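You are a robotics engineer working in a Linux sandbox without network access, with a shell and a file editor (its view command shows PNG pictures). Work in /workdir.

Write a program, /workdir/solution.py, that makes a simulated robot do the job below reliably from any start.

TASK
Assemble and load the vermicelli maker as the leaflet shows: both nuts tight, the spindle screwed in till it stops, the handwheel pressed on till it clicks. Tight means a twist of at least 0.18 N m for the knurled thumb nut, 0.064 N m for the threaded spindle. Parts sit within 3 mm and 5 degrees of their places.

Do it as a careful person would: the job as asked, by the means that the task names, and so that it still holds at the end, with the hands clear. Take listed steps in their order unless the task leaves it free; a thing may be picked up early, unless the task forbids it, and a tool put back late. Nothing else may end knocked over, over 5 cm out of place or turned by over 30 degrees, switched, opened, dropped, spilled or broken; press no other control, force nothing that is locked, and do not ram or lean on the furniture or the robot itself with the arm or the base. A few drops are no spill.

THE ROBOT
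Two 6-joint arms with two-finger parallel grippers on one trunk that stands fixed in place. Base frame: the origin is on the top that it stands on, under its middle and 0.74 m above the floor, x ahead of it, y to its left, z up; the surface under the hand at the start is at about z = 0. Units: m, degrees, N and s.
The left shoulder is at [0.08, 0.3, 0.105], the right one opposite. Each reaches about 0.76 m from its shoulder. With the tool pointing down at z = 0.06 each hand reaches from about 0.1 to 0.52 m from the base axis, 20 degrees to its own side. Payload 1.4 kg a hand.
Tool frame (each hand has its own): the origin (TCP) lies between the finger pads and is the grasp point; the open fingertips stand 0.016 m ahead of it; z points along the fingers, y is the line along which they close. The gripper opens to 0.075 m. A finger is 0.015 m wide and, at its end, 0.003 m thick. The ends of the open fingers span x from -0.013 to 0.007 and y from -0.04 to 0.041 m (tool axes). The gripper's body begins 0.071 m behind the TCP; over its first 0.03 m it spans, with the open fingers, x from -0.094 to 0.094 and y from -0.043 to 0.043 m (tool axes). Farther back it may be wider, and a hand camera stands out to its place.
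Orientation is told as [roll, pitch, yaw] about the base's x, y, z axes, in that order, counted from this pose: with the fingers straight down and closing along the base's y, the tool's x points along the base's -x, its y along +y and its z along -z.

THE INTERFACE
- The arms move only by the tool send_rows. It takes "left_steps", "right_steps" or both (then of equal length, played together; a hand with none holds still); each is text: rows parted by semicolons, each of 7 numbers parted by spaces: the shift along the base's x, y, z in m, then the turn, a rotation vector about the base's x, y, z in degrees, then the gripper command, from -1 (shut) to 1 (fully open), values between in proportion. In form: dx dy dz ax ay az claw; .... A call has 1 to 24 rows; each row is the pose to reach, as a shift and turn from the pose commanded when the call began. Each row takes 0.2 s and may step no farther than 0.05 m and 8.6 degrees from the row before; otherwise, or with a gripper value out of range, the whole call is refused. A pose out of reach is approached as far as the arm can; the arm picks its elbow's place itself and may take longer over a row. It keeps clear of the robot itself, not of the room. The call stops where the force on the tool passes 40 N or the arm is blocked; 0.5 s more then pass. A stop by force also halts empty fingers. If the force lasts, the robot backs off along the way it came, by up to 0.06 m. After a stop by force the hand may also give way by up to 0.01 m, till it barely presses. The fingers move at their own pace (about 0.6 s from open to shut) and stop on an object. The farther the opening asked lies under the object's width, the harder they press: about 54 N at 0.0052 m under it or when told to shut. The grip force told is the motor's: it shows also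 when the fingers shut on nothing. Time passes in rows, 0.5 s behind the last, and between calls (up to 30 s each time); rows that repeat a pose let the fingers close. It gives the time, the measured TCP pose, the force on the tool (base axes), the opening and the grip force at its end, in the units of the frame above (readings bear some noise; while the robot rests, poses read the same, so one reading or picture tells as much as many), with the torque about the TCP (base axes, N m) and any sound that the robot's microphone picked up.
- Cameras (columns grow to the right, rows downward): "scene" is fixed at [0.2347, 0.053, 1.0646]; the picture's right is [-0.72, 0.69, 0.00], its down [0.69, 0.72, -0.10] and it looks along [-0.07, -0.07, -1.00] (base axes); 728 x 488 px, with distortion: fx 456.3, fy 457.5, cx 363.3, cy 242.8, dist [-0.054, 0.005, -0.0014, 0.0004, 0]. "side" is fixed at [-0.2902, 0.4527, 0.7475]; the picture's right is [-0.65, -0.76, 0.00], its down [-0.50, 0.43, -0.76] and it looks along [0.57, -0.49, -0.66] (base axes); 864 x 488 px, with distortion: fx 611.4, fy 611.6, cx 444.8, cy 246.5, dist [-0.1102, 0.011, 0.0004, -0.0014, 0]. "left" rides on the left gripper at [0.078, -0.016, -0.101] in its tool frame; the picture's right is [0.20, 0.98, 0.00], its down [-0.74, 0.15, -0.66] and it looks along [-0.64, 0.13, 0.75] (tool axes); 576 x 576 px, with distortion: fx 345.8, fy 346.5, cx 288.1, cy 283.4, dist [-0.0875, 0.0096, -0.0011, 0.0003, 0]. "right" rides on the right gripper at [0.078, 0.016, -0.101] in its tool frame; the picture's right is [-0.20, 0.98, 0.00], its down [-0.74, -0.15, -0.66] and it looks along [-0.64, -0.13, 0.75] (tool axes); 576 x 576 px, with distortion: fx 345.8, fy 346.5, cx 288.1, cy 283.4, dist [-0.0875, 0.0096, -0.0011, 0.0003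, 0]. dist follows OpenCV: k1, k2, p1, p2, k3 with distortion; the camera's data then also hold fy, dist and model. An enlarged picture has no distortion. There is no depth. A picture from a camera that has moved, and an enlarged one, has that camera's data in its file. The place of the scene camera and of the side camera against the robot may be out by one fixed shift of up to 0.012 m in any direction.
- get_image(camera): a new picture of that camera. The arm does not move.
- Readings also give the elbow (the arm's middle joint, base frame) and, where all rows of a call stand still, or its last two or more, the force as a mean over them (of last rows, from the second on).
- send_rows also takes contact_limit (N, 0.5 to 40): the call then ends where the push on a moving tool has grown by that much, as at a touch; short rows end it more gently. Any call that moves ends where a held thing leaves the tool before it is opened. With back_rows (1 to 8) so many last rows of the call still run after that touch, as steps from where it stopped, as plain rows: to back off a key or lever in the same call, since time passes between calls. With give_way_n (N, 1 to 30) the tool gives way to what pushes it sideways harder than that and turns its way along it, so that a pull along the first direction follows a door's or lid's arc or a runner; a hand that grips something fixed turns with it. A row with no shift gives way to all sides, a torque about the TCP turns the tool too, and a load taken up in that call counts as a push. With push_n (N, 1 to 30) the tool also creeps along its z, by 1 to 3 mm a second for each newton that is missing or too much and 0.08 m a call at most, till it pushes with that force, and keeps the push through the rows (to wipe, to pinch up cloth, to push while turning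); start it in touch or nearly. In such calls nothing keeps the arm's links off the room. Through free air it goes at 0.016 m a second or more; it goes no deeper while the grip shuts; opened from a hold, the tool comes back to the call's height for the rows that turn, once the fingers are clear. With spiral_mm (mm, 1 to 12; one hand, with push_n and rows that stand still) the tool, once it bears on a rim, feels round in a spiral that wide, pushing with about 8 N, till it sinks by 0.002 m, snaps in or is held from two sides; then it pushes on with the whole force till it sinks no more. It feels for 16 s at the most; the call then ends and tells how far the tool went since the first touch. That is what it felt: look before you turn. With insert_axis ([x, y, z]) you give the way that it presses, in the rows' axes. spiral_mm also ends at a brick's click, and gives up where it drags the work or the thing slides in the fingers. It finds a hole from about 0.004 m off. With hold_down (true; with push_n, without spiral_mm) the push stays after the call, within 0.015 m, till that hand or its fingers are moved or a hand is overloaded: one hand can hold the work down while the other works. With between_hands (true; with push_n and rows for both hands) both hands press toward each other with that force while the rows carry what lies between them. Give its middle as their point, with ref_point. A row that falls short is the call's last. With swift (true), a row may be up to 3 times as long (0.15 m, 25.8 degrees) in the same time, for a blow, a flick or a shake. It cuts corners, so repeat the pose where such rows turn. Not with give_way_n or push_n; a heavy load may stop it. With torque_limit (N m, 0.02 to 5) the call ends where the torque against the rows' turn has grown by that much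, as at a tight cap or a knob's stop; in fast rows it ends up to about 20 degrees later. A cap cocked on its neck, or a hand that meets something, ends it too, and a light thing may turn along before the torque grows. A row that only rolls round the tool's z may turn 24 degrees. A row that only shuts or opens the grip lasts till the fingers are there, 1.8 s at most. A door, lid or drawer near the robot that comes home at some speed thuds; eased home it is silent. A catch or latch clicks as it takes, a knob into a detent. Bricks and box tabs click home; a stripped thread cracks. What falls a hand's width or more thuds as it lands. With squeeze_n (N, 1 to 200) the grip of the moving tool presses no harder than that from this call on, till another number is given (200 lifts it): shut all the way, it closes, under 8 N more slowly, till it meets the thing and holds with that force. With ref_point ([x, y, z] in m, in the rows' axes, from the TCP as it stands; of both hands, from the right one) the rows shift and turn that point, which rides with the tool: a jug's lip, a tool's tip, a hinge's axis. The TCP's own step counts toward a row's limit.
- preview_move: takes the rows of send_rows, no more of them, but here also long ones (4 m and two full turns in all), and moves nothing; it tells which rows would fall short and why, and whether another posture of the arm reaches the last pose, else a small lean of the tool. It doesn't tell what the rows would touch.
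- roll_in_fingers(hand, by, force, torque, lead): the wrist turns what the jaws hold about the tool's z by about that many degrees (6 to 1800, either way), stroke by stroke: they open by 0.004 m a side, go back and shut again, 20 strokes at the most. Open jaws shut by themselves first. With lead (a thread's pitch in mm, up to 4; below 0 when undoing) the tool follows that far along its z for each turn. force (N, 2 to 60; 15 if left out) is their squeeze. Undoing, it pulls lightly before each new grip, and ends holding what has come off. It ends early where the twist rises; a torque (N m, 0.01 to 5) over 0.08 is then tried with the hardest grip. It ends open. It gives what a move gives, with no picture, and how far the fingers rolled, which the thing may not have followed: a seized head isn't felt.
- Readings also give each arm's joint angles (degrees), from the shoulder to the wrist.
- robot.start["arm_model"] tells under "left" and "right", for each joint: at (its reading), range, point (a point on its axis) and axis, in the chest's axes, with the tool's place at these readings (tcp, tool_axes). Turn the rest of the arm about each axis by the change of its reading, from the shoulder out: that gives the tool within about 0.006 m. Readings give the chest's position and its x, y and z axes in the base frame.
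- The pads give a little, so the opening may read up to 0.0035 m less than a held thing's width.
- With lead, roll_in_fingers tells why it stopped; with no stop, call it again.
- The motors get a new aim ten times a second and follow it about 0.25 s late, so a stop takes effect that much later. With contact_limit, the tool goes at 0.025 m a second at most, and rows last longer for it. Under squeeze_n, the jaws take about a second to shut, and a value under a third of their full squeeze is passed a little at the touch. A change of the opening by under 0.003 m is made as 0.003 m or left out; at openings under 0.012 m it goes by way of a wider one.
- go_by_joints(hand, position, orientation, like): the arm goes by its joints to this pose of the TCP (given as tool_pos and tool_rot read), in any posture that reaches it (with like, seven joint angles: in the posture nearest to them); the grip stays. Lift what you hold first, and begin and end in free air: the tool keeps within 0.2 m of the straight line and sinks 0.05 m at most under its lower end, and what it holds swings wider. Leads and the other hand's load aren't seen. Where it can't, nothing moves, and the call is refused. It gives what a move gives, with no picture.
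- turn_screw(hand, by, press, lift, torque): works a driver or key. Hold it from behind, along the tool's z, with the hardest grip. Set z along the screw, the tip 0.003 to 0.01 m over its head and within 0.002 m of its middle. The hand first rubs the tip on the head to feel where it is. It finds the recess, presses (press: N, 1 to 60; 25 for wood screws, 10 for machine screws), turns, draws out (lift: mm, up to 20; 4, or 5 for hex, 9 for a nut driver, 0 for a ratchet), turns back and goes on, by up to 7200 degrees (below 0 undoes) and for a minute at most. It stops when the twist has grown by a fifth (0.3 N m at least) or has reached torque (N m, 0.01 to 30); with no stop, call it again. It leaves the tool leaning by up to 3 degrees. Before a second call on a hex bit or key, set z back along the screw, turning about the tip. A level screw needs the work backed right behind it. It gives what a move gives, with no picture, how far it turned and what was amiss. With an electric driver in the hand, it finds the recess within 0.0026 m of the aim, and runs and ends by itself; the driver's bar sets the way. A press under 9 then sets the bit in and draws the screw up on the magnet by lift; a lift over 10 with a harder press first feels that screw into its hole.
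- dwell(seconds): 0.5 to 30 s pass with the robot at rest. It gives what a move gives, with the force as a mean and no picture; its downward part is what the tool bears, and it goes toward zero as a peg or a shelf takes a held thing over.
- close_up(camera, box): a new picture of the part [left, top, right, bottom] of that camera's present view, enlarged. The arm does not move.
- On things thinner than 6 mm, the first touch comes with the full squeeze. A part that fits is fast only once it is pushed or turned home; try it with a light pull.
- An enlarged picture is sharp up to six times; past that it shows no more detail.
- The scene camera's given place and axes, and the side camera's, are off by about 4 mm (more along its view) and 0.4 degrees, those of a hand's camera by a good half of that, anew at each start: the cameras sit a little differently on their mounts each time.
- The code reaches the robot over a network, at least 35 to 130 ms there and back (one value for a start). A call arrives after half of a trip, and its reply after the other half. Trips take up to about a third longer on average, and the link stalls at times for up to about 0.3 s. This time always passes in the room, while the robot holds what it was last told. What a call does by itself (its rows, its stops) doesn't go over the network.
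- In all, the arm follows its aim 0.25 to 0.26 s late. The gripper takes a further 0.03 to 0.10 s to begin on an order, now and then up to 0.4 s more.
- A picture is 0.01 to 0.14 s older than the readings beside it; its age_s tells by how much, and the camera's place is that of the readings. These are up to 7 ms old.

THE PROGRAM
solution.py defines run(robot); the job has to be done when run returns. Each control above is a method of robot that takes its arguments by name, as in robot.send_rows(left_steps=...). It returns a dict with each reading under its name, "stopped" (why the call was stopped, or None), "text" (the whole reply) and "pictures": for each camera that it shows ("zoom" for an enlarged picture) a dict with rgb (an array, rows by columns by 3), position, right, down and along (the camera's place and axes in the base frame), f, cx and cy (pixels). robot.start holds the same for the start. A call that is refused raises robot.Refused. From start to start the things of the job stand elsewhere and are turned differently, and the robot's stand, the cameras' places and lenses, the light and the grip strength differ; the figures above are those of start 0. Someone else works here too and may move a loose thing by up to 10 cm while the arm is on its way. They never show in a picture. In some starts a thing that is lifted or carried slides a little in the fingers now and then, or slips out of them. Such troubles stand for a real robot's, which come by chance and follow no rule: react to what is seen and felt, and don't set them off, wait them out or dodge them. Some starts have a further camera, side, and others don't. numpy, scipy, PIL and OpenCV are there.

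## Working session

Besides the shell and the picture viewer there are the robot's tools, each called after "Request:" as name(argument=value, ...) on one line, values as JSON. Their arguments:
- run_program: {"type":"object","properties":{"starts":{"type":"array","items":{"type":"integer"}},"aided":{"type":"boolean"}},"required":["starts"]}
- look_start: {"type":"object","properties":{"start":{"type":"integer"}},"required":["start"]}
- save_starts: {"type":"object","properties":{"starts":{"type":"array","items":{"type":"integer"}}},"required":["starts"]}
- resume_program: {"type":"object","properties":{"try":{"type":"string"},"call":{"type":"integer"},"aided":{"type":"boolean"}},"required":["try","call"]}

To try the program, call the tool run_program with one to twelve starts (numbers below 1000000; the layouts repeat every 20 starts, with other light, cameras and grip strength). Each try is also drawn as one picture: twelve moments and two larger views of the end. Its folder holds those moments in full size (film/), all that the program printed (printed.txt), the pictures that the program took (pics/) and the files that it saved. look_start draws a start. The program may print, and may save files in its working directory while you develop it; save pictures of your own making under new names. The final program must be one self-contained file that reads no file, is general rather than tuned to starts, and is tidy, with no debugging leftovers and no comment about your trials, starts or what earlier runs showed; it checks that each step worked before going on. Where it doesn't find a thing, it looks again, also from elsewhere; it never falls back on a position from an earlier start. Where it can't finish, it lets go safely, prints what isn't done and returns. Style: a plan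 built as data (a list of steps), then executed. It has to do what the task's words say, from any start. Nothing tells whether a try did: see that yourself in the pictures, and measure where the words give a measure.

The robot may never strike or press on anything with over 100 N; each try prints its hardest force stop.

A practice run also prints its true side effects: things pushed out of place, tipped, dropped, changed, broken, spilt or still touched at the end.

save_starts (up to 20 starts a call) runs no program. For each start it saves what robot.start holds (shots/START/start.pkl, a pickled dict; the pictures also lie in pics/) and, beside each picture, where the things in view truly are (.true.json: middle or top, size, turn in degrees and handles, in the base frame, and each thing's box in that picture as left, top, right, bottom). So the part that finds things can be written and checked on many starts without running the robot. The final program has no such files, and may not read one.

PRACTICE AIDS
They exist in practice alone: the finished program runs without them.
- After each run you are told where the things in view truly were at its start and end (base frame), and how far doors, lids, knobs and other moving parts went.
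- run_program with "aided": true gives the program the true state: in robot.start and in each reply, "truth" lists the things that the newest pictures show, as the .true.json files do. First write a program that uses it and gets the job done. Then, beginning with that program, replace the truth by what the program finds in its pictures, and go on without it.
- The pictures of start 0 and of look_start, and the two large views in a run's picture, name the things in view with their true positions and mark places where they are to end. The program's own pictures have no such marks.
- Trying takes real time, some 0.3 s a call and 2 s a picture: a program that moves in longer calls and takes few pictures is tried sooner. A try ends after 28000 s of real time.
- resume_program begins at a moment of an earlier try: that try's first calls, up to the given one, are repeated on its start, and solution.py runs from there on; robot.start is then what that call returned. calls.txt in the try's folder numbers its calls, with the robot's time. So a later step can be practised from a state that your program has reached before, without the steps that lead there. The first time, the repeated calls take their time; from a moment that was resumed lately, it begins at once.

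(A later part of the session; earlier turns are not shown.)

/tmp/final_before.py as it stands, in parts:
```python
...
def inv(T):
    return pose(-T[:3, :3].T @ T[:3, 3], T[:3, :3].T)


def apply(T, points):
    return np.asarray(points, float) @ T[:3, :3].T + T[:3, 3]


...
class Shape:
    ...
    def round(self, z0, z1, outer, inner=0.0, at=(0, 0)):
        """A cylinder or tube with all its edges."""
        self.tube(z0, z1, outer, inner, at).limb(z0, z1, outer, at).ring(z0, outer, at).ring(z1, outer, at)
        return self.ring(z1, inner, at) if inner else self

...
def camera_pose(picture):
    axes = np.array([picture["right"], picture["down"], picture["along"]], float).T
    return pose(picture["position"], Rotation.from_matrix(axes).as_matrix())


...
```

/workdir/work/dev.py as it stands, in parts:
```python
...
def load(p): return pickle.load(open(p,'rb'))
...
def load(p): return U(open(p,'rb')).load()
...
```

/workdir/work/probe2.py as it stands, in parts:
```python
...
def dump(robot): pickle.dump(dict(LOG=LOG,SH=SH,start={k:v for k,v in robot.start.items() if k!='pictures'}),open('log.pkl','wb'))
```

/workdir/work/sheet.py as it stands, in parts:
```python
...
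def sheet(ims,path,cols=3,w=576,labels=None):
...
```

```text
truly, at the start (base frame, m): brass noodle die middle [0.239, 0.227, 0.015], turned -161.0 degrees; press barrel middle [0.448, -0.014, 0.039], turned -73.0 degrees; roll of rice dough middle [0.324, 0.177, 0.037], turned -70.0 degrees; press piston middle [0.386, 0.081, 0.02], turned 114.0 degrees; press crossbar middle [0.483, -0.248, 0.019], turned 98.0 degrees; knurled thumb nut middle [0.439, -0.406, 0.016], turned 58.0 degrees; knurled thumb nut middle [0.261, -0.252, 0.016], turned -104.0 degrees; threaded spindle middle [0.359, -0.4, 0.055], turned -91.0 degrees; press handwheel middle [0.352, -0.267, 0.021], turned -91.0 degrees; pink napkin middle [0.433, 0.348, 0.019], its own corners [[0.414, 0.292, 0.001], [0.327, 0.324, 0.017], [0.383, 0.393, 0.001], [0.559, 0.298, 0.006]], 26% lying open; spindle board middle [0.366, -0.325, 0.019], turned -91.0 degrees; barrel board middle [0.376, 0.115, 0.004], turned -90.0 degrees; vermicelli maker stand middle [0.31, -0.105, 0.082], turned -90.0 degrees; vermicelli maker leaflet middle [0.624, -0.133, 0.133], turned -91.0 degrees; yellow t-shirt middle [0.441, -0.567, 0.032], its own corners (two of the hem, then the upper outer ends) [[0.339, -0.594, 0.002], [0.428, -0.609, 0.001], [0.514, -0.639, 0.003], [0.403, -0.474, 0.001]], the middle of its top edge [0.537, -0.533, 0.009], 23% lying open
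truly, at the end (base frame, m): brass noodle die middle [0.309, -0.105, 0.059], turned -155.0 degrees; press barrel middle [0.309, -0.105, 0.088], turned -26.0 degrees; roll of rice dough middle [0.308, -0.104, 0.083], turned -95.0 degrees; press piston middle [0.309, -0.106, 0.124], turned 85.0 degrees; press crossbar middle [0.31, -0.106, 0.149], turned 90.0 degrees; knurled thumb nut middle [0.31, -0.163, 0.159], turned 76.0 degrees; knurled thumb nut middle [0.31, -0.047, 0.159], turned -76.0 degrees; threaded spindle middle [0.31, -0.106, 0.183], turned -41.0 degrees; press handwheel middle [0.31, -0.106, 0.23], turned -102.0 degrees; spindle board middle [0.364, -0.324, 0.019], turned -92.0 degrees; pink napkin middle [0.433, 0.348, 0.019], its own corners [[0.414, 0.292, 0.001], [0.327, 0.324, 0.017], [0.383, 0.393, 0.001], [0.559, 0.298, 0.006]], 26% lying open; yellow t-shirt middle [0.441, -0.567, 0.032], its own corners (two of the hem, then the upper outer ends) [[0.339, -0.594, 0.002], [0.428, -0.609, 0.001], [0.514, -0.639, 0.003], [0.403, -0.474, 0.001]], the middle of its top edge [0.537, -0.533, 0.009], 23% lying open; barrel board middle [0.376, 0.115, 0.004], turned -90.0 degrees; vermicelli maker stand middle [0.31, -0.105, 0.082], turned -90.0 degrees
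done: lay the die
lay the barrel: it is not where it was
done: lay the barrel
done: lay the dough
done: lay the piston
done: lay the crossbar
done: lay the right nut
the right nut has stopped turning under 0.54 N m
done: screw the right nut
done: lay the left nut
the left nut has stopped turning under 0.40 N m
done: screw the left nut
done: lay the spindle
the spindle has stopped turning under 0.23 N m
done: screw the spindle
done: press the handwheel
the vermicelli maker is assembled and loaded

start 152: the program ran to its end; ended at 1743 s after 775 calls; force stops 0; side effects: none; picture: runs/030_start152/film.png
truly, at the start (base frame, m): brass noodle die middle [0.217, 0.271, 0.017], turned -24.0 degrees; press barrel middle [0.421, 0.245, 0.039], turned 119.0 degrees; roll of rice dough middle [0.305, 0.19, 0.037], turned 38.0 degrees; press piston middle [0.187, 0.19, 0.02], turned 118.0 degrees; press crossbar middle [0.377, -0.296, 0.024], turned 94.0 degrees; knurled thumb nut middle [0.15, -0.205, 0.016], turned 165.0 degrees; knurled thumb nut middle [0.346, -0.168, 0.016], turned -47.0 degrees; threaded spindle middle [0.27, -0.35, 0.055], turned -90.0 degrees; press handwheel middle [0.238, -0.197, 0.021], turned -178.0 degrees; pink napkin middle [0.333, 0.398, 0.019], its own corners [[0.314, 0.342, 0.001], [0.227, 0.374, 0.017], [0.283, 0.443, 0.001], [0.459, 0.348, 0.006]], 26% lying open; spindle board middle [0.275, -0.275, 0.019], turned -90.0 degrees; barrel board middle [0.275, 0.165, 0.004], turned -90.0 degrees; yellow t-shirt middle [0.341, -0.517, 0.032], its own corners (two of the hem, then the upper outer ends) [[0.239, -0.544, 0.002], [0.328, -0.559, 0.001], [0.414, -0.589, 0.003], [0.303, -0.424, 0.001]], the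 middle of its top edge [0.437, -0.483, 0.009], 23% lying open; vermicelli maker leaflet middle [0.53, -0.076, 0.133], turned -88.0 degrees; vermicelli maker stand middle [0.21, -0.055, 0.082], turned -90.0 degrees
truly, at the end (base frame, m): brass noodle die middle [0.209, -0.055, 0.059], turned -31.0 degrees; press barrel middle [0.209, -0.056, 0.088], turned 56.0 degrees; roll of rice dough middle [0.208, -0.056, 0.083], turned 7.0 degrees; press piston middle [0.208, -0.056, 0.124], turned 69.0 degrees; press crossbar middle [0.21, -0.056, 0.149], turned -91.0 degrees; knurled thumb nut middle [0.21, 0.003, 0.159], turned 72.0 degrees; knurled thumb nut middle [0.21, -0.113, 0.159], turned -42.0 degrees; threaded spindle middle [0.21, -0.056, 0.183], turned -21.0 degrees; press handwheel middle [0.21, -0.056, 0.23], turned 148.0 degrees; pink napkin middle [0.333, 0.398, 0.019], its own corners [[0.314, 0.342, 0.001], [0.227, 0.374, 0.017], [0.283, 0.443, 0.001], [0.459, 0.348, 0.006]], 26% lying open; yellow t-shirt middle [0.341, -0.517, 0.032], its own corners (two of the hem, then the upper outer ends) [[0.239, -0.544, 0.002], [0.328, -0.559, 0.001], [0.414, -0.589, 0.003], [0.303, -0.424, 0.001]], the middle of its top edge [0.437, -0.483, 0.009], 23% lying open; spindle board middle [0.274, -0.275, 0.019], turned -90.0 degrees; barrel board middle [0.275, 0.165, 0.004], turned -90.0 degrees; vermicelli maker stand middle [0.21, -0.055, 0.082], turned -90.0 degrees
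done: lay the die
lay the barrel: the right arm was stopped: out of reach
done: lay the barrel
done: lay the dough
done: lay the piston
done: lay the crossbar
done: lay the right nut
the right nut has stopped turning under 0.35 N m
done: screw the right nut
done: lay the left nut
the left nut has stopped turning under 0.49 N m
done: screw the left nut
done: lay the spindle
the spindle has stopped turning under 0.26 N m
done: screw the spindle
done: press the handwheel
the vermicelli maker is assembled and loaded

start 153: the program ran to its end; ended at 1463 s after 596 calls; force stops 0; side effects: none; picture: runs/030_start153/film.png
truly, at the start (base frame, m): brass noodle die middle [0.285, 0.193, 0.017], turned -141.0 degrees; press barrel middle [0.371, 0.146, 0.042], turned 2.0 degrees; roll of rice dough middle [0.255, 0.313, 0.037], turned 87.0 degrees; press piston middle [0.468, 0.151, 0.02], turned -11.0 degrees; press crossbar middle [0.465, -0.225, 0.024], turned -90.0 degrees; knurled thumb nut middle [0.275, -0.187, 0.016], turned -128.0 degrees; knurled thumb nut middle [0.289, -0.246, 0.016], turned -60.0 degrees; threaded spindle middle [0.37, -0.3, 0.055], turned -90.0 degrees; press handwheel middle [0.383, -0.17, 0.021], turned -78.0 degrees; spindle board middle [0.375, -0.225, 0.019], turned -90.0 degrees; barrel board middle [0.375, 0.215, 0.004], turned -90.0 degrees; pink napkin middle [0.433, 0.448, 0.019], its own corners [[0.414, 0.392, 0.001], [0.327, 0.424, 0.017], [0.383, 0.493, 0.001], [0.559, 0.398, 0.006]], 26% lying open; yellow t-shirt middle [0.441, -0.467, 0.032], its own corners (two of the hem, then the upper outer ends) [[0.339, -0.494, 0.002], [0.428, -0.509, 0.001], [0.514, -0.539, 0.003], [0.403, -0.374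, 0.001]], the middle of its top edge [0.537, -0.433, 0.009], 23% lying open; vermicelli maker stand middle [0.31, -0.005, 0.082], turned -90.0 degrees; vermicelli maker leaflet middle [0.638, -0.005, 0.133], turned -90.0 degrees
truly, at the end (base frame, m): brass noodle die middle [0.311, -0.006, 0.059], turned 170.0 degrees; press barrel middle [0.311, -0.005, 0.088], turned -37.0 degrees; roll of rice dough middle [0.31, -0.007, 0.083], turned 7.0 degrees; press piston middle [0.311, -0.005, 0.124], turned -50.0 degrees; press crossbar middle [0.311, -0.004, 0.149], turned -90.0 degrees; knurled thumb nut middle [0.311, 0.053, 0.159], turned -120.0 degrees; knurled thumb nut middle [0.31, -0.063, 0.159], turned -42.0 degrees; threaded spindle middle [0.311, -0.004, 0.183], turned -41.0 degrees; press handwheel middle [0.311, -0.004, 0.23], turned -40.0 degrees; barrel board middle [0.375, 0.215, 0.004], turned -90.0 degrees; pink napkin middle [0.433, 0.448, 0.019], its own corners [[0.414, 0.392, 0.001], [0.327, 0.424, 0.017], [0.383, 0.493, 0.001], [0.559, 0.398, 0.006]], 26% lying open; yellow t-shirt middle [0.441, -0.467, 0.032], its own corners (two of the hem, then the upper outer ends) [[0.339, -0.494, 0.002], [0.428, -0.509, 0.001], [0.514, -0.539, 0.003], [0.403, -0.374, 0.001]], the middle of its top edge [0.537, -0.433, 0.009], 23% lying open; spindle board middle [0.374, -0.225, 0.019], turned -90.0 degrees
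done: lay the die
done: lay the barrel
done: lay the dough
done: lay the piston
done: lay the crossbar
done: lay the right nut
the right nut has stopped turning under 0.24 N m
done: screw the right nut
done: lay the left nut
the left nut has stopped turning under 0.25 N m
done: screw the left nut
done: lay the spindle
the spindle has stopped turning under 0.27 N m
done: screw the spindle
done: press the handwheel
the vermicelli maker is assembled and loaded

start 154: the program ran to its end; ended at 1502 s after 659 calls; force stops 0; side effects: none; picture: runs/030_start154/film.png
truly, at the start (base frame, m): brass noodle die middle [0.463, 0.204, 0.016], turned -8.0 degrees; press barrel middle [0.294, 0.239, 0.039], turned -179.0 degrees; roll of rice dough middle [0.366, 0.202, 0.037], turned 31.0 degrees; press piston middle [0.219, 0.028, 0.02], turned -26.0 degrees; press crossbar middle [0.422, -0.241, 0.019], turned -124.0 degrees; knurled thumb nut middle [0.329, -0.306, 0.016], turned -145.0 degrees; knurled thumb nut middle [0.234, -0.277, 0.016], turned -139.0 degrees; threaded spindle middle [0.32, -0.4, 0.055], turned -90.0 degrees; press handwheel middle [0.236, -0.401, 0.021], turned -7.0 degrees; pink napkin middle [0.383, 0.348, 0.019], its own corners [[0.364, 0.292, 0.001], [0.277, 0.324, 0.017], [0.333, 0.393, 0.001], [0.509, 0.298, 0.006]], 26% lying open; spindle board middle [0.325, -0.325, 0.019], turned -90.0 degrees; barrel board middle [0.329, 0.11, 0.004], turned -90.0 degrees; vermicelli maker stand middle [0.26, -0.105, 0.082], turned -90.0 degrees; vermicelli maker leaflet middle [0.588, -0.105, 0.133], turned -90.0 degrees; yellow t-shirt middle [0.391, -0.567, 0.032], its own corners (two of the hem, then the upper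 outer ends) [[0.289, -0.594, 0.002], [0.378, -0.609, 0.001], [0.464, -0.639, 0.003], [0.353, -0.474, 0.001]], the middle of its top edge [0.487, -0.533, 0.009], 23% lying open
truly, at the end (base frame, m): brass noodle die middle [0.26, -0.104, 0.059], turned -79.0 degrees; press barrel middle [0.26, -0.105, 0.088], turned 123.0 degrees; roll of rice dough middle [0.259, -0.104, 0.083], turned -19.0 degrees; press piston middle [0.26, -0.105, 0.124], turned -35.0 degrees; press crossbar middle [0.259, -0.105, 0.149], turned -90.0 degrees; knurled thumb nut middle [0.26, -0.047, 0.159], turned -122.0 degrees; knurled thumb nut middle [0.26, -0.163, 0.159], turned -103.0 degrees; threaded spindle middle [0.259, -0.105, 0.183], turned -30.0 degrees; press handwheel middle [0.259, -0.105, 0.23], turned 131.0 degrees; pink napkin middle [0.383, 0.348, 0.019], its own corners [[0.364, 0.292, 0.001], [0.277, 0.324, 0.017], [0.333, 0.393, 0.001], [0.509, 0.298, 0.006]], 26% lying open; spindle board middle [0.324, -0.325, 0.019], turned -90.0 degrees; yellow t-shirt middle [0.391, -0.567, 0.032], its own corners (two of the hem, then the upper outer ends) [[0.289, -0.594, 0.002], [0.378, -0.609, 0.001], [0.464, -0.639, 0.003], [0.353, -0.474, 0.001]], the middle of its top edge [0.487, -0.533, 0.009], 23% lying open; barrel board middle [0.329, 0.11, 0.004], turned -90.0 degrees; vermicelli maker stand middle [0.26, -0.105, 0.082], turned -90.0 degrees
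done: lay the die
done: lay the barrel
done: lay the dough
done: lay the piston
done: lay the crossbar
done: lay the right nut
the right nut has stopped turning under 0.43 N m
done: screw the right nut
lay the left nut: the right arm was stopped: stopped in row 5 (right hand): the held thing left the tool; the commanded pose is now the measured one
done: lay the left nut
the left nut has stopped turning under 0.51 N m
done: screw the left nut
done: lay the spindle
the spindle has stopped turning under 0.27 N m
done: screw the spindle
done: press the handwheel
the vermicelli maker is assembled and loaded

start 157: the program ran to its end; ended at 1434 s after 610 calls; force stops 0; side effects: none; picture: runs/030_start157/film.png
truly, at the start (base frame, m): brass noodle die middle [0.367, 0.105, 0.017], turned 130.0 degrees; press barrel middle [0.468, 0.054, 0.042], turned -142.0 degrees; roll of rice dough middle [0.281, 0.181, 0.037], turned 162.0 degrees; press piston middle [0.489, 0.147, 0.02], turned 174.0 degrees; press crossbar middle [0.495, -0.305, 0.023], turned 5.0 degrees; knurled thumb nut middle [0.497, -0.385, 0.016], turned -85.0 degrees; knurled thumb nut middle [0.429, -0.153, 0.009], turned -7.0 degrees; threaded spindle middle [0.377, -0.351, 0.055], turned -90.0 degrees; press handwheel middle [0.247, -0.23, 0.02], turned 121.0 degrees; spindle board middle [0.382, -0.276, 0.019], turned -90.0 degrees; pink napkin middle [0.433, 0.398, 0.019], its own corners [[0.414, 0.342, 0.001], [0.327, 0.374, 0.017], [0.383, 0.443, 0.001], [0.559, 0.348, 0.006]], 26% lying open; barrel board middle [0.375, 0.165, 0.004], turned -90.0 degrees; yellow t-shirt middle [0.441, -0.517, 0.032], its own corners (two of the hem, then the upper outer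 ends) [[0.339, -0.544, 0.002], [0.428, -0.559, 0.001], [0.514, -0.589, 0.003], [0.403, -0.424, 0.001]], the middle of its top edge [0.537, -0.483, 0.009], 23% lying open; vermicelli maker stand middle [0.31, -0.055, 0.082], turned -90.0 degrees; vermicelli maker leaflet middle [0.638, -0.055, 0.133], turned -90.0 degrees; upper tier board middle [0.575, -0.475, -0.191], turned -90.0 degrees
truly, at the end (base frame, m): brass noodle die middle [0.31, -0.055, 0.059], turned 110.0 degrees; press barrel middle [0.311, -0.055, 0.088], turned 171.0 degrees; roll of rice dough middle [0.31, -0.055, 0.083], turned 129.0 degrees; press piston middle [0.312, -0.055, 0.124], turned 134.0 degrees; press crossbar middle [0.31, -0.056, 0.149], turned 89.0 degrees; knurled thumb nut middle [0.31, -0.113, 0.159], turned -44.0 degrees; knurled thumb nut middle [0.311, 0.003, 0.159], turned -62.0 degrees; threaded spindle middle [0.31, -0.056, 0.183], turned -40.0 degrees; press handwheel middle [0.31, -0.056, 0.23], turned 61.0 degrees; pink napkin middle [0.433, 0.398, 0.019], its own corners [[0.414, 0.342, 0.001], [0.327, 0.374, 0.017], [0.383, 0.443, 0.001], [0.559, 0.348, 0.006]], 26% lying open; spindle board middle [0.38, -0.276, 0.019], turned -90.0 degrees; barrel board middle [0.375, 0.165, 0.004], turned -90.0 degrees; yellow t-shirt middle [0.441, -0.517, 0.032], its own corners (two of the hem, then the upper outer ends) [[0.339, -0.544, 0.002], [0.428, -0.559, 0.001], [0.514, -0.589, 0.003], [0.403, -0.424, 0.001]], the middle of its top edge [0.537, -0.483, 0.009], 23% lying open; vermicelli maker stand middle [0.31, -0.055, 0.082], turned -90.0 degrees
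done: lay the die
done: lay the barrel
done: lay the dough
done: lay the piston
done: lay the crossbar
done: lay the right nut
the right nut has stopped turning under 0.45 N m
done: screw the right nut
done: lay the left nut
the left nut has stopped turning under 0.37 N m
done: screw the left nut
done: lay the spindle
the spindle has stopped turning under 0.22 N m
done: screw the spindle
done: press the handwheel
the vermicelli maker is assembled and loaded

start 158: the program ran to its end; ended at 1558 s after 646 calls; force stops 0; side effects: none; picture: runs/030_start158/film.png
truly, at the start (base frame, m): brass noodle die middle [0.226, 0.131, 0.017], turned -88.0 degrees; press barrel middle [0.322, 0.348, 0.038], turned -169.0 degrees; roll of rice dough middle [0.445, 0.276, 0.037], turned 28.0 degrees; press piston middle [0.418, 0.115, 0.02], turned -118.0 degrees; press crossbar middle [0.415, -0.225, 0.024], turned -90.0 degrees; knurled thumb nut middle [0.262, -0.315, 0.016], turned 95.0 degrees; knurled thumb nut middle [0.211, -0.152, 0.016], turned 48.0 degrees; threaded spindle middle [0.32, -0.3, 0.055], turned -90.0 degrees; press handwheel middle [0.31, -0.167, 0.021], turned -90.0 degrees; spindle board middle [0.325, -0.225, 0.019], turned -90.0 degrees; barrel board middle [0.325, 0.215, 0.004], turned -90.0 degrees; pink napkin middle [0.383, 0.448, 0.019], its own corners [[0.364, 0.392, 0.001], [0.277, 0.424, 0.017], [0.333, 0.493, 0.001], [0.509, 0.398, 0.006]], 26% lying open; yellow t-shirt middle [0.391, -0.467, 0.032], its own corners (two of the hem, then the upper outer ends) [[0.289, -0.494, 0.002], [0.378, -0.509, 0.001], [0.464, -0.539, 0.003], [0.353, -0.374, 0.001]], the middle of its top edge [0.487, -0.433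, 0.009], 23% lying open; vermicelli maker leaflet middle [0.577, 0.013, 0.133], turned -92.0 degrees; vermicelli maker stand middle [0.26, -0.005, 0.082], turned -90.0 degrees
truly, at the end (base frame, m): brass noodle die middle [0.26, -0.006, 0.059], turned -109.0 degrees; press barrel middle [0.26, -0.007, 0.088], turned 91.0 degrees; roll of rice dough middle [0.259, -0.007, 0.083], turned -32.0 degrees; press piston middle [0.26, -0.006, 0.124], turned -147.0 degrees; press crossbar middle [0.259, -0.006, 0.149], turned -90.0 degrees; knurled thumb nut middle [0.26, -0.063, 0.159], turned 94.0 degrees; knurled thumb nut middle [0.261, 0.053, 0.159], turned 26.0 degrees; threaded spindle middle [0.259, -0.006, 0.183], turned -31.0 degrees; press handwheel middle [0.259, -0.006, 0.23], turned -59.0 degrees; pink napkin middle [0.383, 0.448, 0.019], its own corners [[0.364, 0.392, 0.001], [0.277, 0.424, 0.017], [0.333, 0.493, 0.001], [0.509, 0.398, 0.006]], 26% lying open; barrel board middle [0.325, 0.215, 0.004], turned -90.0 degrees; yellow t-shirt middle [0.391, -0.467, 0.032], its own corners (two of the hem, then the upper outer ends) [[0.289, -0.494, 0.002], [0.378, -0.509, 0.001], [0.464, -0.539, 0.003], [0.353, -0.374, 0.001]], the middle of its top edge [0.487, -0.433, 0.009], 23% lying open; spindle board middle [0.324, -0.225, 0.019], turned -90.0 degrees; vermicelli maker stand middle [0.26, -0.005, 0.082], turned -90.0 degrees
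done: lay the die
done: lay the barrel
done: lay the dough
done: lay the piston
done: lay the crossbar
done: lay the right nut
the right nut has stopped turning under 0.27 N m
done: screw the right nut
done: lay the left nut
the left nut has stopped turning under 0.51 N m
done: screw the left nut
done: lay the spindle
the spindle has stopped turning under 0.24 N m
done: screw the spindle
done: press the handwheel
the vermicelli maker is assembled and loaded

start 162: the program ran to its end; ended at 3497 s after 1516 calls; force stops 0; side effects: none; picture: runs/030_start162/film.png
truly, at the start (base frame, m): brass noodle die middle [0.28, 0.064, 0.017], turned -122.0 degrees; press barrel middle [0.262, 0.239, 0.039], turned 67.0 degrees; roll of rice dough middle [0.518, 0.301, 0.021], turned -6.0 degrees; press piston middle [0.354, 0.157, 0.02], turned 12.0 degrees; press crossbar middle [0.465, -0.325, 0.024], turned -90.0 degrees; knurled thumb nut middle [0.272, -0.232, 0.016], turned -9.0 degrees; knurled thumb nut middle [0.284, -0.447, 0.009], turned 25.0 degrees; threaded spindle middle [0.37, -0.4, 0.055], turned -90.0 degrees; press handwheel middle [0.36, -0.267, 0.021], turned -90.0 degrees; pink napkin middle [0.433, 0.349, 0.02], its own corners [[0.414, 0.292, 0.001], [0.327, 0.323, 0.017], [0.383, 0.393, 0.001], [0.561, 0.311, 0.004]], 26% lying open; spindle board middle [0.375, -0.325, 0.019], turned -90.0 degrees; barrel board middle [0.375, 0.115, 0.004], turned -90.0 degrees; vermicelli maker stand middle [0.31, -0.105, 0.082], turned -90.0 degrees; yellow t-shirt middle [0.441, -0.567, 0.032], its own corners (two of the hem, then the upper outer ends) [[0.339, -0.594, 0.002], [0.428, -0.609, 0.001], [0.514, -0.639, 0.003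], [0.403, -0.474, 0.001]], the middle of its top edge [0.537, -0.533, 0.009], 23% lying open; vermicelli maker leaflet middle [0.628, -0.048, 0.133], turned -88.0 degrees
truly, at the end (base frame, m): brass noodle die middle [0.31, -0.104, 0.059], turned -122.0 degrees; press barrel middle [0.309, -0.105, 0.088], turned 1.0 degrees; roll of rice dough middle [0.309, -0.106, 0.083], turned 20.0 degrees; press piston middle [0.309, -0.105, 0.124], turned -18.0 degrees; press crossbar middle [0.309, -0.105, 0.149], turned 90.0 degrees; knurled thumb nut middle [0.31, -0.163, 0.159], turned -55.0 degrees; knurled thumb nut middle [0.292, -0.448, 0.012], turned 11.0 degrees; threaded spindle middle [0.37, -0.4, 0.055], turned -90.0 degrees; press handwheel middle [0.36, -0.267, 0.021], turned -90.0 degrees; spindle board middle [0.375, -0.325, 0.019], turned -90.0 degrees; pink napkin middle [0.433, 0.349, 0.02], its own corners [[0.414, 0.292, 0.001], [0.327, 0.323, 0.017], [0.383, 0.394, 0.001], [0.563, 0.311, 0.003]], 26% lying open; yellow t-shirt middle [0.441, -0.567, 0.032], its own corners (two of the hem, then the upper outer ends) [[0.339, -0.594, 0.002], [0.428, -0.609, 0.001], [0.514, -0.639, 0.003], [0.403, -0.474, 0.001]], the middle of its top edge [0.537, -0.533, 0.009], 23% lying open; barrel board middle [0.375, 0.115, 0.004], turned -90.0 degrees; vermicelli maker stand middle [0.31, -0.105, 0.082], turned -90.0 degrees
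done: lay the die
done: lay the barrel
done: lay the dough
done: lay the piston
lay the crossbar: the right arm was stopped: stopped in row 8 (right hand): the held thing left the tool; the commanded pose is now the measured one
done: lay the crossbar
done: lay the right nut
the right nut has stopped turning under 0.53 N m
done: screw the right nut
lay the left nut: the right arm was stopped: stopped in row 8 (right hand): the held thing left the tool; the commanded pose is now the measured one
lay the left nut: it is not where it was
lay the left nut: no way to take it
lay the left nut: no way to take it
lay the left nut: it is not where it was
lay the left nut: no way to take it
lay the left nut: it is not where it was
lay the left nut: the fingers missed it
lay the left nut: no way to take it
lay the left nut: it is not where it was
stopped: 10 attempts failed. Not done: lay the left nut, screw the left nut, lay the spindle, screw the spindle, press the handwheel

start 181: the program ran to its end; ended at 1615 s after 669 calls; force stops 0; side effects: none; picture: runs/030_start181/film.png
truly, at the start (base frame, m): brass noodle die middle [0.378, 0.289, 0.015], turned 175.0 degrees; press barrel middle [0.262, 0.125, 0.042], turned -164.0 degrees; roll of rice dough middle [0.519, 0.248, 0.021], turned 83.0 degrees; press piston middle [0.33, 0.095, 0.02], turned -175.0 degrees; press crossbar middle [0.427, -0.376, 0.016], turned -178.0 degrees; knurled thumb nut middle [0.2, -0.177, 0.016], turned -38.0 degrees; knurled thumb nut middle [0.462, -0.177, 0.012], turned 146.0 degrees; threaded spindle middle [0.32, -0.35, 0.055], turned -90.0 degrees; press handwheel middle [0.324, -0.218, 0.021], turned 46.0 degrees; spindle board middle [0.325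, -0.275, 0.019], turned -90.0 degrees; pink napkin middle [0.383, 0.398, 0.019], its own corners [[0.364, 0.342, 0.001], [0.277, 0.374, 0.017], [0.333, 0.443, 0.001], [0.509, 0.348, 0.006]], 26% lying open; barrel board middle [0.325, 0.165, 0.004], turned -90.0 degrees; yellow t-shirt middle [0.391, -0.517, 0.032], its own corners (two of the hem, then the upper outer ends) [[0.289, -0.544, 0.002], [0.378, -0.559, 0.001], [0.464, -0.589, 0.003], [0.353, -0.424, 0.001]], the middle of its top edge [0.487, -0.483, 0.009], 23% lying open; vermicelli maker stand middle [0.26, -0.055, 0.082], turned -90.0 degrees; vermicelli maker leaflet middle [0.588, -0.055, 0.133], turned -90.0 degrees; upper tier board middle [0.525, -0.475, -0.191], turned -90.0 degrees
truly, at the end (base frame, m): brass noodle die middle [0.261, -0.055, 0.059], turned -158.0 degrees; press barrel middle [0.26, -0.055, 0.088], turned 167.0 degrees; roll of rice dough middle [0.26, -0.055, 0.083], turned -144.0 degrees; press piston middle [0.26, -0.055, 0.124], turned 154.0 degrees; press crossbar middle [0.259, -0.056, 0.149], turned -90.0 degrees; knurled thumb nut middle [0.26, -0.113, 0.159], turned 12.0 degrees; knurled thumb nut middle [0.26, 0.003, 0.159], turned 165.0 degrees; threaded spindle middle [0.259, -0.056, 0.183], turned -21.0 degrees; press handwheel middle [0.259, -0.056, 0.23], turned 86.0 degrees; pink napkin middle [0.383, 0.398, 0.019], its own corners [[0.364, 0.342, 0.001], [0.277, 0.374, 0.017], [0.333, 0.443, 0.001], [0.509, 0.348, 0.006]], 26% lying open; spindle board middle [0.324, -0.275, 0.019], turned -90.0 degrees; yellow t-shirt middle [0.391, -0.517, 0.032], its own corners (two of the hem, then the upper outer ends) [[0.289, -0.544, 0.002], [0.378, -0.559, 0.001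], [0.464, -0.589, 0.003], [0.353, -0.424, 0.001]], the middle of its top edge [0.487, -0.483, 0.009], 23% lying open; barrel board middle [0.325, 0.165, 0.004], turned -90.0 degrees; vermicelli maker stand middle [0.26, -0.055, 0.082], turned -90.0 degrees
done: lay the die
done: lay the barrel
done: lay the dough
done: lay the piston
done: lay the crossbar
done: lay the right nut
the right nut has stopped turning under 0.41 N m
done: screw the right nut
done: lay the left nut
the left nut has stopped turning under 0.37 N m
done: screw the left nut
done: lay the spindle
the spindle has stopped turning under 0.25 N m
done: screw the spindle
done: press the handwheel
the vermicelli maker is assembled and loaded

start 155: the program ran to its end; ended at 1492 s after 627 calls; force stops 0; side effects: none; picture: runs/030_start155/film.png
truly, at the start (base frame, m): brass noodle die middle [0.276, 0.175, 0.017], turned -18.0 degrees; press barrel middle [0.382, 0.306, 0.042], turned -9.0 degrees; roll of rice dough middle [0.49, 0.047, 0.021], turned -178.0 degrees; press piston middle [0.405, 0.209, 0.02], turned -166.0 degrees; press crossbar middle [0.452, -0.134, 0.019], turned 108.0 degrees; knurled thumb nut middle [0.298, -0.312, 0.016], turned -43.0 degrees; knurled thumb nut middle [0.236, -0.182, 0.011], turned 57.0 degrees; threaded spindle middle [0.373, -0.297, 0.055], turned -89.0 degrees; press handwheel middle [0.361, -0.164, 0.021], turned -89.0 degrees; spindle board middle [0.377, -0.222, 0.019], turned -89.0 degrees; barrel board middle [0.375, 0.215, 0.004], turned -90.0 degrees; pink napkin middle [0.433, 0.448, 0.019], its own corners [[0.414, 0.392, 0.001], [0.327, 0.424, 0.017], [0.383, 0.493, 0.001], [0.559, 0.398, 0.006]],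 26% lying open; yellow t-shirt middle [0.441, -0.467, 0.032], its own corners (two of the hem, then the upper outer ends) [[0.339, -0.494, 0.002], [0.428, -0.509, 0.001], [0.514, -0.539, 0.003], [0.403, -0.374, 0.001]], the middle of its top edge [0.537, -0.433, 0.009], 23% lying open; vermicelli maker stand middle [0.31, -0.005, 0.082], turned -90.0 degrees; vermicelli maker leaflet middle [0.625, 0.008, 0.133], turned -91.0 degrees
truly, at the end (base frame, m): brass noodle die middle [0.31, -0.005, 0.059], turned -36.0 degrees; press barrel middle [0.311, -0.005, 0.088], turned -79.0 degrees; roll of rice dough middle [0.31, -0.005, 0.083], turned 120.0 degrees; press piston middle [0.312, -0.005, 0.124], turned 154.0 degrees; press crossbar middle [0.311, -0.005, 0.149], turned 90.0 degrees; knurled thumb nut middle [0.31, -0.063, 0.159], turned -14.0 degrees; knurled thumb nut middle [0.31, 0.053, 0.159], turned -131.0 degrees; threaded spindle middle [0.311, -0.005, 0.183], turned -40.0 degrees; press handwheel middle [0.311, -0.005, 0.23], turned -69.0 degrees; pink napkin middle [0.433, 0.448, 0.019], its own corners [[0.414, 0.392, 0.001], [0.327, 0.424, 0.017], [0.383, 0.493, 0.001], [0.559, 0.398, 0.006]], 26% lying open; barrel board middle [0.375, 0.215, 0.004], turned -90.0 degrees; yellow t-shirt middle [0.441, -0.467, 0.032], its own corners (two of the hem, then the upper outer ends) [[0.339, -0.494, 0.002], [0.428, -0.509, 0.001], [0.514, -0.539, 0.003], [0.403, -0.374, 0.001]], the middle of its top edge [0.537, -0.433, 0.009], 23% lying open; spindle board middle [0.376, -0.222, 0.019], turned -89.0 degrees
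truly, parts that move: red gift box left front ear turns from 90 (shut) to 0 (open) degrees: -0 at the start, -0 to -0 on the way, -0 at the end; red gift box left side turns from 90 (shut) to 0 (open) degrees: 0 at the start, 0 to 0 on the way, 0 at the end; red gift box left back ear turns from 90 (shut) to 0 (open) degrees: 0 at the start, 0 to 0 on the way, 0 at the end
done: lay the die
done: lay the barrel
done: lay the dough
done: lay the piston
done: lay the crossbar
done: lay the right nut
the right nut has stopped turning under 0.63 N m
done: screw the right nut
done: lay the left nut
the left nut has stopped turning under 0.38 N m
done: screw the left nut
done: lay the spindle
the spindle has stopped turning under 0.24 N m
done: screw the spindle
done: press the handwheel
the vermicelli maker is assembled and loaded
```

```bash
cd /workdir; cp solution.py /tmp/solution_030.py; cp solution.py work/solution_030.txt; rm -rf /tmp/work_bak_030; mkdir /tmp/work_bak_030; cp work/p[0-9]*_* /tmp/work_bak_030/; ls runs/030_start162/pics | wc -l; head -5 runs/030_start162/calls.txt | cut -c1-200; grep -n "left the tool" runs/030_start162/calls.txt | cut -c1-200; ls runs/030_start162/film
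```

```text
1854
1 2.4 s send_rows
2 4.5 s send_rows
3 7.0 s send_rows
4 9.9 s send_rows
5 10.0 s get_image
00_0s.png
01_105s.png
02_296s.png
03_594s.png
04_980s.png
05_1301s.png
06_1739s.png
07_2133s.png
08_2466s.png
09_2692s.png
10_3154s.png
11_3497s.png
```

View /workdir/runs/030_start162/film.png

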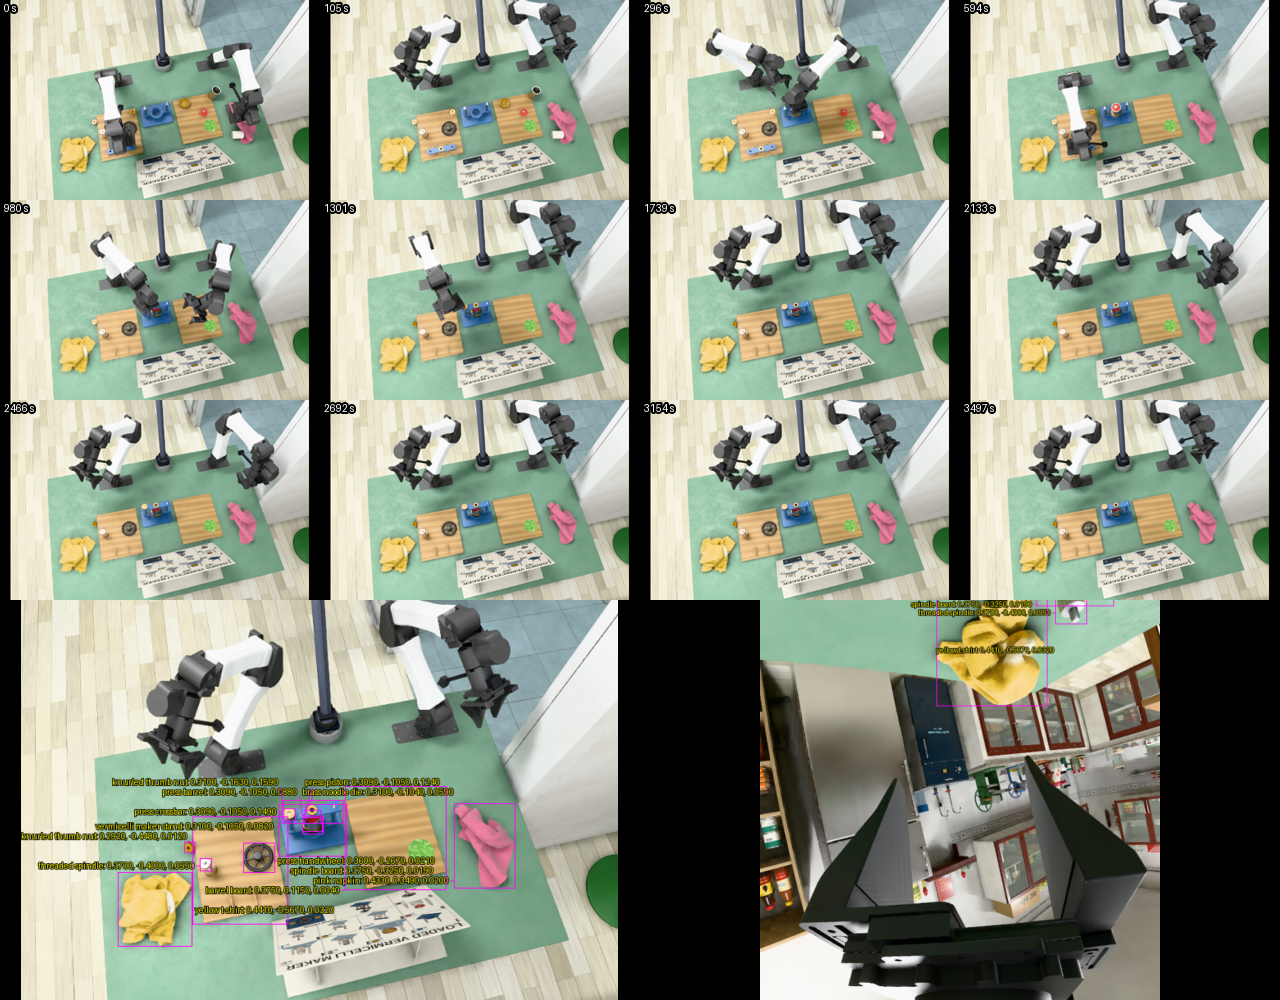

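```bash
cd /workdir/runs/030_start162; ls pics | sed -n '600,606p'; cat pics/$(ls pics | grep json | sed -n 300p); echo; awk '$2>1130 && $2<1480' calls.txt | awk '{printf "%s:%s:%s ", $1,$2,substr($4,1,1)}'; echo; cat /workdir/work/sheet.py /workdir/work/dev.py | head -70
```

```text
1336_zoom.png
1337_zoom.json
1337_zoom.png
1338_zoom.json
1338_zoom.png
1339_zoom.json
1339_zoom.png
{"position": [0.2158, -0.2567, 0.2882], "right": [-0.1505, 0.9875, 0.048], "down": [0.4745, 0.0296, 0.8798], "along": [0.8673, 0.1552, -0.473], "f": 1934.6, "cx": -399.6, "cy": 1033.5, "age_s": 0.036}
551:1130.1:c 552:1131.7:c 553:1132.5:c 554:1140.7:c 555:1141.2:c 556:1142.6:s 557:1144.2:s 558:1144.3:g 559:1152.3:c 560:1153.5:c 561:1154.8:c 562:1165.2:c 563:1167.0:s 564:1168.5:s 565:1168.7:g 566:1173.9:c 567:1175.0:c 568:1176.3:c 569:1188.0:c 570:1188.3:c 571:1188.9:c 572:1190.6:s 573:1193.0:s 574:1193.1:g 575:1199.0:c 576:1200.7:c 577:1202.2:c 578:1223.3:c 579:1223.9:c 580:1227.5:s 581:1228.6:s 582:1230.8:s 583:1231.0:g 584:1233.2:c 585:1234.7:c 586:1236.1:c 587:1241.3:c 588:1241.9:c 589:1244.8:s 590:1245.8:s 591:1247.9:s 592:1248.1:g 593:1251.8:c 594:1252.9:c 595:1254.7:c 596:1264.5:c 597:1267.1:s 598:1268.1:s 599:1270.6:s 600:1270.7:g 601:1273.3:c 602:1274.7:c 603:1275.9:c 604:1285.7:s 605:1286.7:s 606:1289.9:s 607:1290.0:g 608:1293.6:c 609:1293.9:c 610:1294.3:c 611:1300.4:c 612:1300.8:c 613:1301.2:c 614:1304.8:s 615:1305.8:s 616:1309.8:s 617:1309.9:g 618:1314.6:c 619:1316.2:c 620:1317.5:c 621:1329.9:s 622:1331.0:s 623:1335.6:s 624:1335.7:g 625:1339.1:c 626:1339.5:c 627:1341.1:c 628:1353.6:c 629:1353.8:c 630:1358.8:s 631:1359.8:s 632:1363.5:s 633:1363.7:g 634:1369.9:c 635:1371.6:c 636:1372.9:c 637:1383.0:s 638:1384.1:s 639:1388.5:s 640:1388.6:g 641:1393.2:c 642:1394.7:c 643:1396.3:c 644:1406.9:c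 645:1407.5:c 646:1408.2:c 647:1426.9:d 648:1427.7:s 649:1428.9:s 650:1429.7:s 651:1430.6:s 652:1431.4:s 653:1435.8:s 654:1436.0:g 655:1436.2:c 656:1436.3:c 657:1436.5:c 658:1436.6:c 659:1436.8:c 660:1436.9:c 661:1437.0:c 662:1437.2:c 663:1440.0:c 664:1440.3:c 665:1440.6:g 666:1440.8:c 667:1440.9:c 668:1441.1:c 669:1441.2:c 670:1441.4:c 671:1441.5:c 672:1441.7:c 673:1441.8:c 674:1444.9:c 675:1445.2:c 676:1446.8:c 677:1450.2:c 678:1451.9:s 679:1453.8:s 680:1453.9:g 681:1458.6:c 682:1460.4:c 683:1461.6:c 684:1470.6:c 685:1471.0:c 686:1472.5:s 687:1474.0:s 688:1474.1:g 689:1478.3:c 
import cv2,numpy as np
def sheet(ims,path,cols=3,w=576,labels=None):
    out=[]
    for k,i in enumerate(ims):
        i=np.ascontiguousarray(i[:,:,::-1]); h=int(i.shape[0]*w/i.shape[1]); i=cv2.resize(i,(w,h),interpolation=cv2.INTER_AREA)
        if labels: cv2.putText(i,str(labels[k]),(5,20),0,.6,(0,0,255),2)
        out.append(i)
    H=max(i.shape[0] for i in out)
    out=[np.pad(i,((0,H-i.shape[0]),(0,0),(0,0))) for i in out]
    while len(out)%cols: out.append(np.zeros_like(out[0]))
    cv2.imwrite(path,np.vstack([np.hstack(out[k:k+cols]) for k in range(0,len(out),cols)]))
import glob,pickle,json,sys
for f in sorted(glob.glob('/workdir/work/p[0-9]_*.py')):
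    exec(compile(open(f).read(),f,'exec'))
from sheet import sheet
np.set_printoptions(precision=4,suppress=True,linewidth=170)
def load(p): return pickle.load(open(p,'rb'))
def draw(view,items,blockers=(),img=None):
    im=view.rgb.copy() if img is None else img
    for k,(sh,T) in enumerate(items):
        o=Outline(sh,T,view,blockers,spacing=5)
        for u,v in o.pixels: cv2.circle(im,(int(u*16),int(v*16)),12,[(255,0,255),(0,255,255),(255,0,0),(0,255,0)][k%4],-1,cv2.LINE_AA,4)
    return im
def fit_dims(make,dims,free,items,iters=6,strides=(3,2,2,1,1,1),sig=2.0):
    """items: list of [T, views, prior, blockers]"""
    dims=dict(dims); d0=dict(dims)
    for it,stride in enumerate(strides):
        n=len(free); A=np.eye(n)/sig**2; b=-np.array([dims[k]-d0[k] for k in free])/sig**2
        sh=make(**dims); sc=[]
        for item in items:
            T,views,prior,bl=item
            F=fit(sh,T,views,prior,bl,coarse=stride); item[0]=T=F.T; sc.append(round(F.score,2))
            Js=[];offs=[];cl=[]
            for v in views:
                o=Outline(sh,T,v,bl)
                if not len(o.pixels): continue
                off,c=o.match(4,float(stride))
                eye=apply(inv(T),v.eye); st=max(7*np.linalg.norm(eye)/v.f,0.0008)
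                P0=sh.edges(eye,st)[0]; cols=[]
                for k in free:
                    for e in (1e-4,-1e-4):
                        P1=make(**{**dims,k:dims[k]+e}).edges(eye,st)[0]
                        if len(P1)==len(P0): break
                    dP=((P1-P0)/e)[o.index]@T[:3,:3].T
                    cols.append(np.sum(dP*o.jacobian[:,:3],1))
                Js.append(np.c_[np.array(cols).T,o.jacobian]); offs.append(off); cl.append(c)
            J=np.vstack(Js); off=np.hstack(offs); w=np.hstack(cl)/(1+(off/(2.5*stride))**2)**2/4
            Hh=J.T@(w[:,None]*J); g=J.T@(w*off); Hp=np.linalg.inv(Hh[n:,n:]+prior)
            A+=Hh[:n,:n]-Hh[:n,n:]@Hp@Hh[n:,:n]; b+=g[:n]-Hh[:n,n:]@Hp@g[n:]
        s=np.linalg.solve(A,b)
        for k,x in zip(free,s): dims[k]+=x
    sd=np.sqrt(np.diag(np.linalg.inv(A)))
    print({k:f'{dims[k]:.2f}+-{e:.2f}' for k,e in zip(free,sd)},sc)
    return dims
class U(pickle.Unpickler):
    def find_class(s,m,n):
        if n in globals() and (m.startswith('<run') or m=='__main__'): return globals()[n]
        return super().find_class(m,n)
def load(p): return U(open(p,'rb')).load()
def views_of(D):
    out=[]
    for v in D['views']:
        T=v['T']; out.append(View(dict(rgb=cv2.imdecode(v['rgb'],1),f=v['f'],cx=v['centre'][0],cy=v['centre'][1]),T))
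    return out
def mm(v): return np.round(np.asarray(v) * 1e3, 1)
def dd(a, b): return np.round(difference(a, b) * [1e3, 1e3, 1e3, 1, 1, 1], 1)
def show(pattern,path='a.png',cols=3,w=450,last=12):
    fs=sorted(glob.glob(pattern))[-last:]
    sheet([cv2.imread(f)[:,:,::-1] for f in fs],path,cols,w,[f.split('/')[-1][:-4] for f in fs])
def log(*a): print(*a)
```

```bash
cd /workdir/work; cat > t_162.py <<'E'
from dev import *
from PIL import Image
N=np.array([0.292,-0.448,0.012]); out=[]
for j in sorted(glob.glob('/workdir/runs/030_start162/pics/*.json'),key=lambda f:int(f.split('/')[-1].split('_')[0])):
    n=int(j.split('/')[-1].split('_')[0]); p=json.load(open(j))
    if 'position' not in p: continue
    T=camera_pose(p); l=apply(inv(T),N)
    if l[2]<0.02: continue
    w,h=Image.open(j[:-4]+'png').size
    u=np.array([p['cx'],p['cy']])+p['f']*l[:2]/l[2]
    if 0<u[0]<w and 0<u[1]<h and p['f']/l[2]>1500: out.append((n,j[:-4]+'png',round(p['f']/l[2]),np.round(T[:3,3],2)))
print(len(out)); print([(o[0],o[2],round(o[3][2],2)) for o in out])
pickle.dump(out,open('/tmp/o162.pkl','wb'))
E
python3 t_162.py | cut -c1-3000
```

```text
85
[(23, 2619, np.float64(1.35)), (33, 2596, np.float64(1.35)), (77, 2619, np.float64(1.35)), (80, 2617, np.float64(1.35)), (131, 2619, np.float64(1.35)), (133, 2617, np.float64(1.35)), (187, 1563, np.float64(0.17)), (197, 2619, np.float64(1.35)), (198, 2617, np.float64(1.35)), (261, 2619, np.float64(1.35)), (262, 2617, np.float64(1.35)), (315, 2619, np.float64(1.35)), (316, 2617, np.float64(1.35)), (362, 2619, np.float64(1.35)), (363, 2617, np.float64(1.35)), (379, 1518, np.float64(0.2)), (421, 2619, np.float64(1.35)), (422, 2617, np.float64(1.35)), (465, 2875, np.float64(0.28)), (481, 2875, np.float64(0.28)), (496, 2869, np.float64(0.28)), (503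, 2869, np.float64(0.28)), (519, 2619, np.float64(1.35)), (520, 2617, np.float64(1.35)), (525, 7205, np.float64(0.21)), (527, 9633, np.float64(0.14)), (552, 2619, np.float64(1.35)), (563, 2619, np.float64(1.35)), (564, 2584, np.float64(1.35)), (567, 7878, np.float64(0.18)), (586, 2619, np.float64(1.35)), (597, 2619, np.float64(1.35)), (598, 2616, np.float64(1.35)), (620, 6591, np.float64(0.28)), (632, 6373, np.float64(0.26)), (648, 7433, np.float64(0.29)), (691, 2941, np.float64(0.29)), (720, 2619, np.float64(1.35)), (731, 2619, np.float64(1.35)), (732, 2616, np.float64(1.35)), (753, 6575, np.float64(0.28)), (766, 6383, np.float64(0.26)), (781, 7471, np.float64(0.29)), (830, 2619, np.float64(1.35)), (835, 2619, np.float64(1.35)), (854, 2619, np.float64(1.35)), (865, 2619, np.float64(1.35)), (866, 2616, np.float64(1.35)), (886, 6604, np.float64(0.28)), (900, 6396, np.float64(0.26)), (915, 7435, np.float64(0.29)), (962, 2619, np.float64(1.35)), (986, 2619, np.float64(1.35)), (997, 2619, np.float64(1.35)), (998, 2616, np.float64(1.35)), (1013, 6319, np.float64(0.25)), (1019, 6612, np.float64(0.28)), (1031, 6363, np.float64(0.26)), (1046, 7502, np.float64(0.28)), (1118, 2619, np.float64(1.35)), (1129, 2619, np.float64(1.35)), (1130, 2616, np.float64(1.35)), (1152, 6561, np.float64(0.28)), (1164, 6365, np.float64(0.26)), (1180, 7460, np.float64(0.29)), (1227, 2619, np.float64(1.35)), (1232, 2619, np.float64(1.35)), (1239, 2619, np.float64(1.35)), (1260, 2619, np.float64(1.35)), (1271, 2619, np.float64(1.35)), (1272, 2616, np.float64(1.35)), (1286, 6327, np.float64(0.25)), (1293, 6561, np.float64(0.29)), (1304, 6381, np.float64(0.26)), (1321, 7422, np.float64(0.29)), (1394, 2619, np.float64(1.35)), (1424, 2619, np.float64(1.35)), (1431, 2619, np.float64(1.35)), (1450, 2619, np.float64(1.35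)), (1461, 2619, np.float64(1.35)), (1462, 2616, np.float64(1.35)), (1483, 6616, np.float64(0.28)), (1496, 6368, np.float64(0.27)), (1511, 7480, np.float64(0.29)), (1554, 2943, np.float64(0.29))]
```

```bash
cd /workdir/work; python3 - <<'E'
from dev import *
out=pickle.load(open('/tmp/o162.pkl','rb')); sel=[o for o in out if o[0] in (520,527,564,567,598,620,632,648,1013)]
sheet([cv2.imread(o[1])[:,:,::-1] for o in sel],'a.png',3,400,[o[0] for o in sel])
E
```

```text
(no output)
```

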